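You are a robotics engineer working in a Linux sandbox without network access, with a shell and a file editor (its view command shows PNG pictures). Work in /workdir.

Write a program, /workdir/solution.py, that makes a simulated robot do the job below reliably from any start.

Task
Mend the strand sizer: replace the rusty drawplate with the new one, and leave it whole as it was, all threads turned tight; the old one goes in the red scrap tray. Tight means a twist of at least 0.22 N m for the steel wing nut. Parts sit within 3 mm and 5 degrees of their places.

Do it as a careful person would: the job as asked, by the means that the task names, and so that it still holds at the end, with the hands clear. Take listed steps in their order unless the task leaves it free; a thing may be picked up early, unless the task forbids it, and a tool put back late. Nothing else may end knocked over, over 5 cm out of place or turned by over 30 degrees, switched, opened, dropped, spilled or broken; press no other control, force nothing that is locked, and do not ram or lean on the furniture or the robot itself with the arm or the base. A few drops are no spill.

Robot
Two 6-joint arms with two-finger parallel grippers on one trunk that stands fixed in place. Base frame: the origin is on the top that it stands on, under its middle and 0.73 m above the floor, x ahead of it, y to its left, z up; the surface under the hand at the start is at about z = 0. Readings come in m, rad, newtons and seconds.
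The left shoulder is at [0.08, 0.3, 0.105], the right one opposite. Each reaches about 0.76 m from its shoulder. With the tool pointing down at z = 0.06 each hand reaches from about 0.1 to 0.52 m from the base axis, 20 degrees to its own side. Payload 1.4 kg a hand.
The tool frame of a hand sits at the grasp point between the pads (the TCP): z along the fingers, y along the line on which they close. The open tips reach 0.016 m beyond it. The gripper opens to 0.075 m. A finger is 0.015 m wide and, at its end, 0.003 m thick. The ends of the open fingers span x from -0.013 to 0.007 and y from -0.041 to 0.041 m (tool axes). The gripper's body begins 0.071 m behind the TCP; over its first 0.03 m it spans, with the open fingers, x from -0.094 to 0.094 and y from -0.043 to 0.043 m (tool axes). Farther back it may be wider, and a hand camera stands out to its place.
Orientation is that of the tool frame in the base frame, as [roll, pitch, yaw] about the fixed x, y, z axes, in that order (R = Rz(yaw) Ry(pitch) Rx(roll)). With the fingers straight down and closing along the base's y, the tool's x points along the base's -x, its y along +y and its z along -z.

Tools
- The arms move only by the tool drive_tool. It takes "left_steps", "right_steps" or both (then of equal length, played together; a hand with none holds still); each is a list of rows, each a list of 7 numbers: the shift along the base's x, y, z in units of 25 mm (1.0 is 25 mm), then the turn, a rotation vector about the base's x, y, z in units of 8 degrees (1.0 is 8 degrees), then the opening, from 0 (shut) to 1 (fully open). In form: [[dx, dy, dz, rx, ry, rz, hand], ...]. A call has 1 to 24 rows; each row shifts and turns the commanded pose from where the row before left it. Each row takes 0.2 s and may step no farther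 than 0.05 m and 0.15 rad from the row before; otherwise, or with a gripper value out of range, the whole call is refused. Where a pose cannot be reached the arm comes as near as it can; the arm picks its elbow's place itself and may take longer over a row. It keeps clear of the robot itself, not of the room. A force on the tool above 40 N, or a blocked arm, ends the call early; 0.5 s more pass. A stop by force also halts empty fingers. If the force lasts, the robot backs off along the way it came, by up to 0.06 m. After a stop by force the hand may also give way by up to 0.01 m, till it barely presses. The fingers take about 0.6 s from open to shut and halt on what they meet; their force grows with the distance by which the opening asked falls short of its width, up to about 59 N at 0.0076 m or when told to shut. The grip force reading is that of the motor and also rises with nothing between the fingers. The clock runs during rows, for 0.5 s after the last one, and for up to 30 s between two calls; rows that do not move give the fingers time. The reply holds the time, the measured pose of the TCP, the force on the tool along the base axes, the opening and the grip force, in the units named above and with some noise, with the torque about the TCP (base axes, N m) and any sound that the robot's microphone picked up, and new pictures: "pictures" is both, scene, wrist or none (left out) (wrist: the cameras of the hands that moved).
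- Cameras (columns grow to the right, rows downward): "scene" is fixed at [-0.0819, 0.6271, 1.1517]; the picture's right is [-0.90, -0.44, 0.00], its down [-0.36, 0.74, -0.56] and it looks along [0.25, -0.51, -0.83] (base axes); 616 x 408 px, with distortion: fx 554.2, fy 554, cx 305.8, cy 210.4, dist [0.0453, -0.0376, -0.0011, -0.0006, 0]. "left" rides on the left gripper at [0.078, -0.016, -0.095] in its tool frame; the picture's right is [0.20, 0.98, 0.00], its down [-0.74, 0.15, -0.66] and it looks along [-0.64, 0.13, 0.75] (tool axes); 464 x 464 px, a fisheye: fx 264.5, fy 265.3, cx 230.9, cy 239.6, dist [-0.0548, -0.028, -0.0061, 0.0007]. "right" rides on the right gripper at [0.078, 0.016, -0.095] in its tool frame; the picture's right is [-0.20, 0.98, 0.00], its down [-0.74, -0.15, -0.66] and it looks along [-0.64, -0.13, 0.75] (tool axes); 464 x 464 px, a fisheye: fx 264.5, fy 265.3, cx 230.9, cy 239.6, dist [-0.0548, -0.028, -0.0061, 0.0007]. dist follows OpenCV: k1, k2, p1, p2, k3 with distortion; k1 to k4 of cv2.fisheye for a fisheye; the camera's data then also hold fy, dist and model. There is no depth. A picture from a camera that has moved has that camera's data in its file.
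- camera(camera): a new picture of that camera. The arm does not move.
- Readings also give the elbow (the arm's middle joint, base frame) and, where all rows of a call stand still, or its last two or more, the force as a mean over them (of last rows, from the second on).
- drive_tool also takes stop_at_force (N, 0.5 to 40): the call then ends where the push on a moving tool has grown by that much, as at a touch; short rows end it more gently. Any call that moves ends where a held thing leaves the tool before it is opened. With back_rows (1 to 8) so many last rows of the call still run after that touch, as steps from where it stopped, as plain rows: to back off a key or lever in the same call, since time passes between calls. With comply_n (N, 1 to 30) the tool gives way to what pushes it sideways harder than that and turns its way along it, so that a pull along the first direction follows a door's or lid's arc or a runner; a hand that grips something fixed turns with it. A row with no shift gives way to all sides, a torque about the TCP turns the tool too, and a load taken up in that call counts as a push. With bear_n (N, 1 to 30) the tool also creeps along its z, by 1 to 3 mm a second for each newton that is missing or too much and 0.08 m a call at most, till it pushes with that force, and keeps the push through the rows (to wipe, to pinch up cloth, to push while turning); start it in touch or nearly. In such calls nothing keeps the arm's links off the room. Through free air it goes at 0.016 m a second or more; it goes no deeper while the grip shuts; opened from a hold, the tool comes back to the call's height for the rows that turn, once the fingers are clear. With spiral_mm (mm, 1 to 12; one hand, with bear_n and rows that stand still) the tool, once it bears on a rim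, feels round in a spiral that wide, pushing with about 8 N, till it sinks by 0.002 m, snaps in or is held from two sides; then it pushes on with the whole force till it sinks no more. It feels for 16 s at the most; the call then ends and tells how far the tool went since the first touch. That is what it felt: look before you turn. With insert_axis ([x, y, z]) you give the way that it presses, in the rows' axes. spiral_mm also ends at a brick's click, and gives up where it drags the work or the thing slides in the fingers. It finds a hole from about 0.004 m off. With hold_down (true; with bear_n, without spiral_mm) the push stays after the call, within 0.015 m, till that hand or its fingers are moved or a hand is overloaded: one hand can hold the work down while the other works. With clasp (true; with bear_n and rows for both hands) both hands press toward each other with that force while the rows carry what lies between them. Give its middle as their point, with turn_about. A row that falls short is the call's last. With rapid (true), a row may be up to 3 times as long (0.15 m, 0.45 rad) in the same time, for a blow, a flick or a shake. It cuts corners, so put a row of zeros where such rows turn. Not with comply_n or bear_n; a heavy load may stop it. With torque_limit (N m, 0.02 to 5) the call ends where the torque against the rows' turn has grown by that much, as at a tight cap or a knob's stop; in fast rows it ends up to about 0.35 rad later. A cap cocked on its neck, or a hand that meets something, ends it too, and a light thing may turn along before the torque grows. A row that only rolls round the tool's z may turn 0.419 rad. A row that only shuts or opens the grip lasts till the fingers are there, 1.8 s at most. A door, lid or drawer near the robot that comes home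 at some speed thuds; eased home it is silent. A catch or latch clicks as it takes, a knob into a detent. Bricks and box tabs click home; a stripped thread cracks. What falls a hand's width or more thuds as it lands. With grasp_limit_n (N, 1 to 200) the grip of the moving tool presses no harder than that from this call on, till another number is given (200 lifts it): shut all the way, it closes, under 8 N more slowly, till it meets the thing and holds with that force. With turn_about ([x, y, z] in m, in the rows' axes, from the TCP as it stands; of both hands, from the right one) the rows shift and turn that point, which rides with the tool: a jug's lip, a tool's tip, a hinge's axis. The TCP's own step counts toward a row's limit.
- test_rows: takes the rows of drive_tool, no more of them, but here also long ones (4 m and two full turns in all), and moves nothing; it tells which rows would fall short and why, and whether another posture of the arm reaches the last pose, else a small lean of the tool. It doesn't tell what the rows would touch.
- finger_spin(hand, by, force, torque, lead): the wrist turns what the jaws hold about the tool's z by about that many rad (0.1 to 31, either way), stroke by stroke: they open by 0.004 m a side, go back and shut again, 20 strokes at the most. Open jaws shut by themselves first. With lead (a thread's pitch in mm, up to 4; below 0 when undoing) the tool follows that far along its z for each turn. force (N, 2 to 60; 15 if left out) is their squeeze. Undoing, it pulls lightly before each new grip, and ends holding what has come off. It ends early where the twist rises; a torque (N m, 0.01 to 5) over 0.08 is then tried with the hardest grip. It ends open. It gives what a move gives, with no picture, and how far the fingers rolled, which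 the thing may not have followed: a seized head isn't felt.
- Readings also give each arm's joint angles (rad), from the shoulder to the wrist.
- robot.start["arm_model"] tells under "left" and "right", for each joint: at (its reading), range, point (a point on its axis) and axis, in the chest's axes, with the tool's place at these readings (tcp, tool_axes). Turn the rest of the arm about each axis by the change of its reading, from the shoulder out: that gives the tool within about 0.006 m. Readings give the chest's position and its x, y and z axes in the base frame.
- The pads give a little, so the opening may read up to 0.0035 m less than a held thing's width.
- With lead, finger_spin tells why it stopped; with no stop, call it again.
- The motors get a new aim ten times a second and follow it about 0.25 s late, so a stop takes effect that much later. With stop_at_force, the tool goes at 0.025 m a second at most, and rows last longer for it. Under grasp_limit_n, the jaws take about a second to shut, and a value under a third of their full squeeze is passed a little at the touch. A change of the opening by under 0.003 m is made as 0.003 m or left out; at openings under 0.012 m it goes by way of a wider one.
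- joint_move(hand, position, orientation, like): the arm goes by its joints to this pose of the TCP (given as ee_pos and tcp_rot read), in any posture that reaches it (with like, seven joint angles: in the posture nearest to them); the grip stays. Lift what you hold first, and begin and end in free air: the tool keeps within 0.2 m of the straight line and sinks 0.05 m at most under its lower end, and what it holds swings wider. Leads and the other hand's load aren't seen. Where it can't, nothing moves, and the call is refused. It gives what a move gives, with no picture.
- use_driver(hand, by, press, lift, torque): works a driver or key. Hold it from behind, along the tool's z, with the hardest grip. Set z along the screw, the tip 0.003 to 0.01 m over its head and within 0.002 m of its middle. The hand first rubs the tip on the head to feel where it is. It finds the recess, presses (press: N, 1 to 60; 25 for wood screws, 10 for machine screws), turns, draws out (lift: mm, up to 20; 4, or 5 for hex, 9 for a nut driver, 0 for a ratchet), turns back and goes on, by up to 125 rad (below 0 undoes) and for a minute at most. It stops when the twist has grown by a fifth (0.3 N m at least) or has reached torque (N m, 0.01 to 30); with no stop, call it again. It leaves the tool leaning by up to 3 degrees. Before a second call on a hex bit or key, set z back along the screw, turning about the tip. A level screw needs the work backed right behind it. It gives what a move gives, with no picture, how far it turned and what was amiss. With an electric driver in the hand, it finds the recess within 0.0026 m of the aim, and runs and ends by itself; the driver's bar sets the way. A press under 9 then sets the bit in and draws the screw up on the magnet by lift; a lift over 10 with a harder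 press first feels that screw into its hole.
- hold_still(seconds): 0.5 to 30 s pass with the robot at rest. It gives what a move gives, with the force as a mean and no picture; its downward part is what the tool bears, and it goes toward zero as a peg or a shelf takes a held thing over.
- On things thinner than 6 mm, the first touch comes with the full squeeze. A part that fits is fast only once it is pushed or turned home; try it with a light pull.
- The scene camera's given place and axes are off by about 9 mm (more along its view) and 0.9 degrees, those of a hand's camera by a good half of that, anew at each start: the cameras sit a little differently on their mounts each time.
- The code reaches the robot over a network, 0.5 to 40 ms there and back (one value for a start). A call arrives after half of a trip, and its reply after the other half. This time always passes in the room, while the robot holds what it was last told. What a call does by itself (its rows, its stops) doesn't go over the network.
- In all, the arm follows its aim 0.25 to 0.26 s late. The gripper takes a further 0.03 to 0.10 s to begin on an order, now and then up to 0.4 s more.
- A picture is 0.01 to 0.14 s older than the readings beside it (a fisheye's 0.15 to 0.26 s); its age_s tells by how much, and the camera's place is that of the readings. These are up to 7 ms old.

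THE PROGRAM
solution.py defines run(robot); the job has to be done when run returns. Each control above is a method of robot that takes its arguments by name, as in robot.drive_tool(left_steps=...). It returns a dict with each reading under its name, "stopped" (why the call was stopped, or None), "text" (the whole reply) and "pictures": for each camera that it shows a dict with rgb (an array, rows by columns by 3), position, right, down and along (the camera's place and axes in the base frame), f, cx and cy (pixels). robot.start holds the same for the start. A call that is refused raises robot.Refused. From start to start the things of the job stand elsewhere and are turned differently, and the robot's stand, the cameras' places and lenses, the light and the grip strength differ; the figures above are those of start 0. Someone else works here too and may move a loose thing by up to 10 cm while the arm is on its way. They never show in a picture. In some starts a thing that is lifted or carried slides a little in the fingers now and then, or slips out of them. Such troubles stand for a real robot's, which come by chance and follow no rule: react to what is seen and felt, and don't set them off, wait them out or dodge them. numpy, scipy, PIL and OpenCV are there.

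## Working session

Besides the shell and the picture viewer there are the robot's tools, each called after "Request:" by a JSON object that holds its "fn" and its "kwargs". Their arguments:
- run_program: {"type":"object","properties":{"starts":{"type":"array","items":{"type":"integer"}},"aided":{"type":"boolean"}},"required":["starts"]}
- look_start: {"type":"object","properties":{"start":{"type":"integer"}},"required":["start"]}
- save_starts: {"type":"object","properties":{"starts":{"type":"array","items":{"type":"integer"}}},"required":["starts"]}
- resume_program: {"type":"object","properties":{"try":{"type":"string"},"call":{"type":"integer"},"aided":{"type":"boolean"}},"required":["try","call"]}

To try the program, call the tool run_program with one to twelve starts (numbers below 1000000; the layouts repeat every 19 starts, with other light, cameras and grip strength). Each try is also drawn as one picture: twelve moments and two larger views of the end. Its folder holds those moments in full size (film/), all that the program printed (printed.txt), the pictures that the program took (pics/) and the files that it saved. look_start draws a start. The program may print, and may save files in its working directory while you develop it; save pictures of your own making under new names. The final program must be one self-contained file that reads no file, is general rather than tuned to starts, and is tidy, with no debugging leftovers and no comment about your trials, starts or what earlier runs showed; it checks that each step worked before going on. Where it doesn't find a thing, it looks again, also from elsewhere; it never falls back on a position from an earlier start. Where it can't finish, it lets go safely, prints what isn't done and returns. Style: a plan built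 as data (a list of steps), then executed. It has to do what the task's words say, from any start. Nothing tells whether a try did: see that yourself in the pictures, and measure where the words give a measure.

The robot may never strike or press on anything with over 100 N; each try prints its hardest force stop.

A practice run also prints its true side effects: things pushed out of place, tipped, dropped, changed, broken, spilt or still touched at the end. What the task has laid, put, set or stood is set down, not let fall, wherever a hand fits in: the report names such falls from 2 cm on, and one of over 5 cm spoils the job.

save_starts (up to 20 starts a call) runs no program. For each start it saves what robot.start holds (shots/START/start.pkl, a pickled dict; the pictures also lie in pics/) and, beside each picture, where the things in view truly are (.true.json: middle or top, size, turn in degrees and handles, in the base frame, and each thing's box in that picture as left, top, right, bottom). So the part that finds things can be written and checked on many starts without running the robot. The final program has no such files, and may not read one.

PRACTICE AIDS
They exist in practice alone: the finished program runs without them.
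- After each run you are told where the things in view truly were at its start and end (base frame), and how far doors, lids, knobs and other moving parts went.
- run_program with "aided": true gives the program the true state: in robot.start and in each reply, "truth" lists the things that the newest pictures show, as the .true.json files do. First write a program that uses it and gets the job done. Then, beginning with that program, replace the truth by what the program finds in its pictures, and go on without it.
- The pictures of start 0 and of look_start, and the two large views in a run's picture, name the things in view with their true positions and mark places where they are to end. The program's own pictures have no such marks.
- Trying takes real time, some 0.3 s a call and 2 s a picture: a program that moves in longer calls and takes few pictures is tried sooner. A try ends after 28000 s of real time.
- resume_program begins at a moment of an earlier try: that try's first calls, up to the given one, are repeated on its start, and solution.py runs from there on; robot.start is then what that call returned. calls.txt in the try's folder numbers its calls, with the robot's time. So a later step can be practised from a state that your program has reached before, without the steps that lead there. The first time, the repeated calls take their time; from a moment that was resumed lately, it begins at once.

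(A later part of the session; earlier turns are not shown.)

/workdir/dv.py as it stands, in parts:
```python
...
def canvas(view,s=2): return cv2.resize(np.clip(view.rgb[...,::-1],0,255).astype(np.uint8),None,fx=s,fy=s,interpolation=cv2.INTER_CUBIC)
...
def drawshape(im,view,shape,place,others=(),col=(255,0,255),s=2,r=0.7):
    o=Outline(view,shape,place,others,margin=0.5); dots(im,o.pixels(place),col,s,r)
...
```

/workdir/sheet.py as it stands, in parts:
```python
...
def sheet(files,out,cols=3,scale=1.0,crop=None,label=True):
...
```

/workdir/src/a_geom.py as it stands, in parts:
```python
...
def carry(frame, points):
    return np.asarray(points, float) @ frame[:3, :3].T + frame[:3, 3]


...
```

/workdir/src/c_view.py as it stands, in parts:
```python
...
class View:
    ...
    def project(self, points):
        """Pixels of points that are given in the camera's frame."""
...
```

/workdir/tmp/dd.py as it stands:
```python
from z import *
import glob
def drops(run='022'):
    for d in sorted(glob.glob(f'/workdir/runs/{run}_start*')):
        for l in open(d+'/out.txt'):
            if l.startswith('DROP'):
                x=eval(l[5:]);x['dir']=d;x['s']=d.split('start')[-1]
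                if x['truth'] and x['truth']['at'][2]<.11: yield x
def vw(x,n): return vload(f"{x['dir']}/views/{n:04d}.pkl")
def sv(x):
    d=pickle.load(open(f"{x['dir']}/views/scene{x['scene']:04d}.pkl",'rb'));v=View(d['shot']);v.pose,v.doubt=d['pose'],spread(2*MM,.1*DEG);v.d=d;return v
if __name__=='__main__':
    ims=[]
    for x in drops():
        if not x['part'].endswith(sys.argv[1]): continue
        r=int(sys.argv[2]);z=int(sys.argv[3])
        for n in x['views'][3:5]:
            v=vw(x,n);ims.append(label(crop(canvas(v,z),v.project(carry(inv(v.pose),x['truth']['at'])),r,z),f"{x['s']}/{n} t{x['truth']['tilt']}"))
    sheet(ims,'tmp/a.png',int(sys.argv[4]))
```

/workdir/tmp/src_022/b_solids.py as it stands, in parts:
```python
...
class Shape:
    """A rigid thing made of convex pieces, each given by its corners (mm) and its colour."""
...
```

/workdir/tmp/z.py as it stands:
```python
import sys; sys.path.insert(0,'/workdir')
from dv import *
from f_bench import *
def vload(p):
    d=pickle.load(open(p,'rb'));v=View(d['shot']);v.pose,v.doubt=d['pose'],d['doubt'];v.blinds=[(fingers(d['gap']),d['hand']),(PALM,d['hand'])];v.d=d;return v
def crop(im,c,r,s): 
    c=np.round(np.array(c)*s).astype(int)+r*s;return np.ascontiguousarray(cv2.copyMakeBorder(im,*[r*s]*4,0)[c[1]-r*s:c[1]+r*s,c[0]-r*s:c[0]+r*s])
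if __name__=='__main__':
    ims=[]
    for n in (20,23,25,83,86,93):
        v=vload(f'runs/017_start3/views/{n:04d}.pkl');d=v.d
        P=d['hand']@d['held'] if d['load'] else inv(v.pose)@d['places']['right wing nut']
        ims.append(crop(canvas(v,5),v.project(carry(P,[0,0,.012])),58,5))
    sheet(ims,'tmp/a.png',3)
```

```bash
cd /workdir
export OMP_NUM_THREADS=1 OPENBLAS_NUM_THREADS=1; (timeout 500 python3 tmp/ident.py nut 2>/dev/null | cut -c1-170 > tmp/o1.txt &) ; timeout 200 python3 tmp/ident.py "ty plate" 68 2>/dev/null; timeout 200 python3 tmp/ident.py lar 2>/dev/null | cut -c1-170; sleep 100; cat tmp/o1.txt
```

```text
68 rusty t90 1256/0 3609/0 -/0 5975/0 6170/0 6020/0 |       guess 0.34 [(np.float64(0.04), np.float64(0.03)), (np.float64(0.42), np.float64(0.09)), (np.float64(0.39), np.float64(0.01))] [ 56. 287.   6.] 3.0
      guess 0.26 [(np.float64(0.39), np.float64(0.16)), (np.float64(0.28), np.float64(0.14)), (np.float64(0.02), np.float64(0.0))] [ 37. 284.   7.] 83.0
      guess 0.24 [(np.float64(0.01), np.float64(0.0)), (np.float64(0.41), np.float64(0.0)), (np.float64(0.45), np.float64(0.0))] [ 67. 256.   6.] 15.0
      guess 0.21 [(np.float64(0.25), np.float64(0.03)), (np.float64(0.24), np.float64(0.04)), (np.float64(0.12), np.float64(0.05))] [ 80. 269.   6.] 90.0
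      guess 0.2 [(np.float64(0.49), np.float64(0.35)), (np.float64(0.3), np.float64(0.02)), (np.float64(0.32), np.float64(0.02))] [ -5. 239.   6.] 103.0
      guess 0.2 [(np.float64(0.01), np.float64(0.01)), (np.float64(0.46), np.float64(0.36)), (np.float64(0.41), np.float64(0.03))] [ 52. 300.   8.] 14.0
NOT FOUND [ 5.57 -4.78 -5.  ]
57 left  t90 253/294 218/0 -/0 335/0 340/0 | cand [ 4. -3.] tilt  90 yaw   83 err [-0.6  0.6 -0.2] merit 1.00 match 0.71 1s
57 right t0 407/308 388/148 352/0 309/227 360/0 | cand [ 5. -2.] tilt   0 yaw    0 err [ 0.9 -0.3  0. ] merit 1.43 match 0.92 0s
58 left  t90 251/254 -/0 280/0 335/0 268/0 | cand [ 2. -7.] tilt  90 yaw   47 err [ 0.2  0.5 -0.1] merit 1.06 match 0.67 1s
58 right t0 -/393 -/305 -/335 -/331 318/0 391/0 | cand [-2. -1.] tilt nan yaw   -0 err [-0.2  0.2  0.4] merit 0.83 match 0.81 1s
59 left  t0 366/284 338/0 304/0 388/0 322/0 313/0 | cand [-1. -5.] tilt   0 yaw   -0 err [-0.  -0.1  0.1] merit 1.31 match 0.91 1s
59 right t0 318/287 351/240 305/0 337/367 419/337 404/162 | cand [ 5. -1.] tilt nan yaw   -0 err [ 0.4 -0.1 -0. ] merit 1.30 match 0.93 1s
60 left  t0 -/314 329/0 263/0 393/0 293/0 308/0 | cand [-2. -5.] tilt nan yaw    0 err [-0.1  0.2  0.1] merit 1.42 match 0.95 1s
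60 right t0 387/307 367/318 315/0 293/360 368/273 402/0 | cand [ 5. -1.] tilt   0 yaw    0 err [ 0.7 -0.5  0. ] merit 1.39 match 0.95 1s
61 left  t0 -/302 -/0 90/0 144/155 130/0 137/0 | cand [4. 0.] tilt   0 yaw   -0 err [-0.5 -0.1  0.1] merit 1.29 match 0.90 1s
61 right t0 393/296 417/0 390/0 412/79 404/0 390/202 | cand [ 4. -2.] tilt   0 yaw    0 err [ 0.3  0.6 -1.7] merit 1.21 match 0.80 1s
63 right t180 323/296 283/189 316/106 303/151 311/192 367/76 | cand [ 1. -1.] tilt   0 yaw    0 err [-0.5  0.4  0.1] merit 1.12 match 0.82 1s
64 left  t0 320/298 378/0 362/0 396/0 409/0 375/189 | cand [ 4. -1.] tilt nan yaw    0 err [ 0.4  0.2 -1.8] merit 1.22 match 0.89 1s
64 right t0 377/322 322/381 331/364 312/358 388/234 410/188 | cand [ 5. -0.] tilt   0 yaw    0 err [ 0.4 -0.1 -0. ] merit 1.36 match 0.93 1s
65 left  t0 -/309 346/0 69/0 378/0 319/0 | cand [ 4. -3.] tilt   0 yaw    0 err [-0.5  3.   0.4] merit 1.28 match 0.89 1s
65 right t90 -/306 164/331 200/132 364/263 345/197 | cand [ 8. -2.] tilt  90 yaw  103 err [ 1.3 -2.1  0.9] merit 0.99 match 0.75 1s
68 right t0 324/234 364/297 359/261 301/0 325/0 | cand [ 1. -4.] tilt nan yaw    0 err [-0.5 -0.6 -0. ] merit 1.47 match 0.98 0s
69 left  t0 328/307 342/0 257/0 320/0 303/0 | cand [ 3. -4.] tilt   0 yaw    0 err [-0.3  0.3  0.1] merit 1.49 match 0.95 0s
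69 right t180 406/294 351/305 324/0 332/288 406/0 424/0 | cand [ 6. -1.] tilt   0 yaw    0 err [ 0.6 -0.6  0.3] merit 1.29 match 0.85 1s
70 left  t0 368/293 339/0 -/0 290/0 305/0 | cand [ 4. -2.] tilt   0 yaw    0 err [-0.3 -0.6  0. ] merit 1.42 match 0.92 1s
70 right t90 313/375 243/322 329/0 310/0 319/0 326/0 | NOT FOUND [  2.7   -2.16 -10.  ]
74 left  t0 -/312 77/0 95/0 153/187 132/0 130/0 | cand [ 4. -0.] tilt   0 yaw   -0 err [-0.   0.4  0.3] merit 1.39 match 0.92 1s
74 right t90 322/290 321/0 302/0 261/0 283/0 344/0 | cand [-0.  0.] tilt  89 yaw  124 err [-2.6  1.4 -0.4] merit 1.14 match 0.92 1s
```

```bash
cd /workdir && export OMP_NUM_THREADS=1 OPENBLAS_NUM_THREADS=1; cat > tmp/e6.py <<'E'
from dd import *
ims=[]
for x in drops():
    if (x['s'],x['part']) in (('68','rusty plate'),('70','right collar')):
        c=np.array(x['truth']['at'])
        for n in x['views'][3:6]:
            v=vw(x,n);z=2 if x['s']=='68' else 6
            im=canvas(v,z)
            if x['s']=='68': drawshape(im,v,Shape(*TRAY),inv(v.pose)@v.d['places']['scrap tray'],s=z)
            p=v.project(carry(inv(v.pose),c));ims.append(crop(im,p,240//z,z))
            if x['s']=='68': print(v.tint[int(p[1]),int(p[0])+8],v.tint[int(p[1])-20:int(p[1])+20,int(p[0])-70:int(p[0])+70:8].mean(0).T)
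sheet(ims,'tmp/c.png',3)
E
python3 tmp/e6.py; sleep 60; cat tmp/o1.txt
```

```text
[ 0.59 -0.44] [[ 0.73  0.76  0.83  0.87  0.85  0.65  0.63  0.61  0.61  0.6   0.61  0.62  0.62  0.63  0.63  0.72  0.85  0.88]
 [-0.02 -0.03 -0.04 -0.05 -0.09 -0.31 -0.44 -0.42 -0.43 -0.41 -0.45 -0.43 -0.44 -0.41 -0.45 -0.3  -0.15 -0.06]]
[ 0.61 -0.38] [[ 0.61  0.62  0.62  0.61  0.62  0.59  0.59  0.6   0.62  0.62  0.64  0.6   0.61  0.63  0.63  0.63  0.6   0.61]
 [-0.36 -0.43 -0.42 -0.39 -0.44 -0.37 -0.39 -0.41 -0.43 -0.42 -0.43 -0.39 -0.4  -0.43 -0.43 -0.42 -0.39 -0.4 ]]
[ 0.65 -0.4 ] [[ 0.77  0.73  0.69  0.67  0.65  0.59  0.62  0.61  0.6   0.61  0.61  0.61  0.61  0.6   0.61  0.63  0.62  0.64]
 [-0.05 -0.11 -0.17 -0.26 -0.31 -0.34 -0.42 -0.41 -0.39 -0.42 -0.39 -0.41 -0.4  -0.4  -0.41 -0.38 -0.24 -0.14]]
57 right t0 672/228 619/65 586/0 486/0 576/232 421/71 | cand [ 5. -1.] tilt nan yaw  116 err [ 0.6  0.1 -0.7] merit 1.06 match 0.66 7s
57 left  t0 251/0 349/270 443/0 552/168 229/0 322/0 | cand [-2. -5.] tilt   0 yaw  143 err [ 0.4  0.3 -0.5] merit 1.02 match 0.66 7s
58 right t0 591/200 524/121 569/0 402/0 495/155 447/163 | cand [ 3. -4.] tilt nan yaw   88 err [ 0.6 -0.4 -0.5] merit 1.14 match 0.72 6s
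58 left  t90 68/118 -/337 578/82 456/117 408/0 477/155 | cand [ 0. -0.] tilt  90 yaw  109 err [-0.3 -1.1 -0.8] merit 0.99 match 0.65 7s
59 right t0 324/214 522/0 383/0 317/0 280/0 225/196 | cand [ 5. -1.] tilt nan yaw  109 err [-0.2 -0.1 -2.5] merit 0.95 match 0.68 6s
59 left  t0 557/208 523/421 602/305 331/0 242/0 317/421 | cand [-1. -8.] tilt nan yaw   61 err [-0.6  0.3 -0.4] merit 0.93 match 0.72 7s
60 right t90 759/464 678/102 646/0 458/185 480/150 457/107 | cand [ 2. -0.] tilt  90 yaw   92 err [ 0.2 -1.4  0.5] merit 1.07 match 0.69 7s
60 left  t122 601/0 712/729 -/79 525/500 549/576 | cand [ 3. -1.] tilt 121 yaw  -61 err [-0.1 -0.6  0.2] merit 1.22 match 0.81 4s
61 right t0 681/282 726/167 603/179 435/0 610/105 335/114 | cand [ 4. -4.] tilt   0 yaw  100 err [-0.5 -0.8 -0.6] merit 1.08 match 0.69 6s
61 left  t122 300/535 358/464 478/326 425/94 587/561 516/532 | cand [-1. -2.] tilt 120 yaw  -43 err [ 0.2 -1.   0. ] merit 1.23 match 0.91 7s
63 right t0 675/125 613/106 708/0 429/90 538/164 377/69 | cand [ 5. -2.] tilt   0 yaw  101 err [ 0.8 -0.  -0.6] merit 1.14 match 0.78 7s
63 left  t0 -/448 -/739 -/348 -/210 466/483 | cand [ 6. 13.] tilt   0 yaw   52 err [-0.   4.6 -0.6] merit 0.67 match 0.84 4s
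64 right t0 659/107 615/100 638/0 504/0 575/114 439/64 | cand [ 4. -3.] tilt nan yaw   98 err [-0.1 -0.4 -0.4] merit 1.25 match 0.81 7s
64 left  t0 659/676 709/639 288/685 351/517 341/197 | cand [ 3. -3.] tilt   0 yaw   61 err [-0.2 -0.1 -0.4] merit 1.11 match 0.73 4s
65 left  t90 -/275 764/701 -/170 407/334 577/674 490/127 | cand [ 4. -0.] tilt  90 yaw  -83 err [ 0.4  0.  -0.5] merit 1.13 match 0.70 7s
68 right t90 768/141 782/143 165/77 378/161 379/179 574/138 | cand [-3. -5.] tilt  91 yaw   39 err [-0.1  0.   0.3] merit 1.19 match 0.87 6s
68 left  t0 592/748 600/765 543/146 242/0 375/102 | cand [5. 6.] tilt nan yaw   81 err [ 0.4 -0.1 -0.6] merit 0.86 match 0.60 4s
69 right t0 758/116 692/94 726/0 382/106 447/126 | cand [ 4. -1.] tilt   0 yaw   75 err [-0.5  0.5 -0.5] merit 1.12 match 0.72 4s
69 left  t90 629/203 597/613 -/114 446/483 468/362 | cand [5. 1.] tilt  90 yaw  -33 err [ 0.4 -0.3  0.5] merit 1.19 match 0.84 4s
70 right t122 516/0 650/153 426/0 549/130 | cand [-1.  2.] tilt 121 yaw  -25 err [ 0.6  1.  -0. ] merit 1.18 match 0.68 2s
70 left  t90 -/531 663/612 -/433 331/624 416/762 | cand [2. 3.] tilt  90 yaw  -56 err [1.3 0.3 0.5] merit 1.02 match 0.71 4s
74 right t90 616/242 954/75 620/0 518/0 661/0 534/121 | cand [ 6. -1.] tilt  90 yaw -178 err [0.3 0.3 0.6] merit 1.30 match 0.79 6s
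74 left  t90 555/441 -/703 648/225 357/137 384/146 515/158 | cand [-1.  2.] tilt  89 yaw  143 err [-0.2  0.9  0.4] merit 1.14 match 0.76 6s
```

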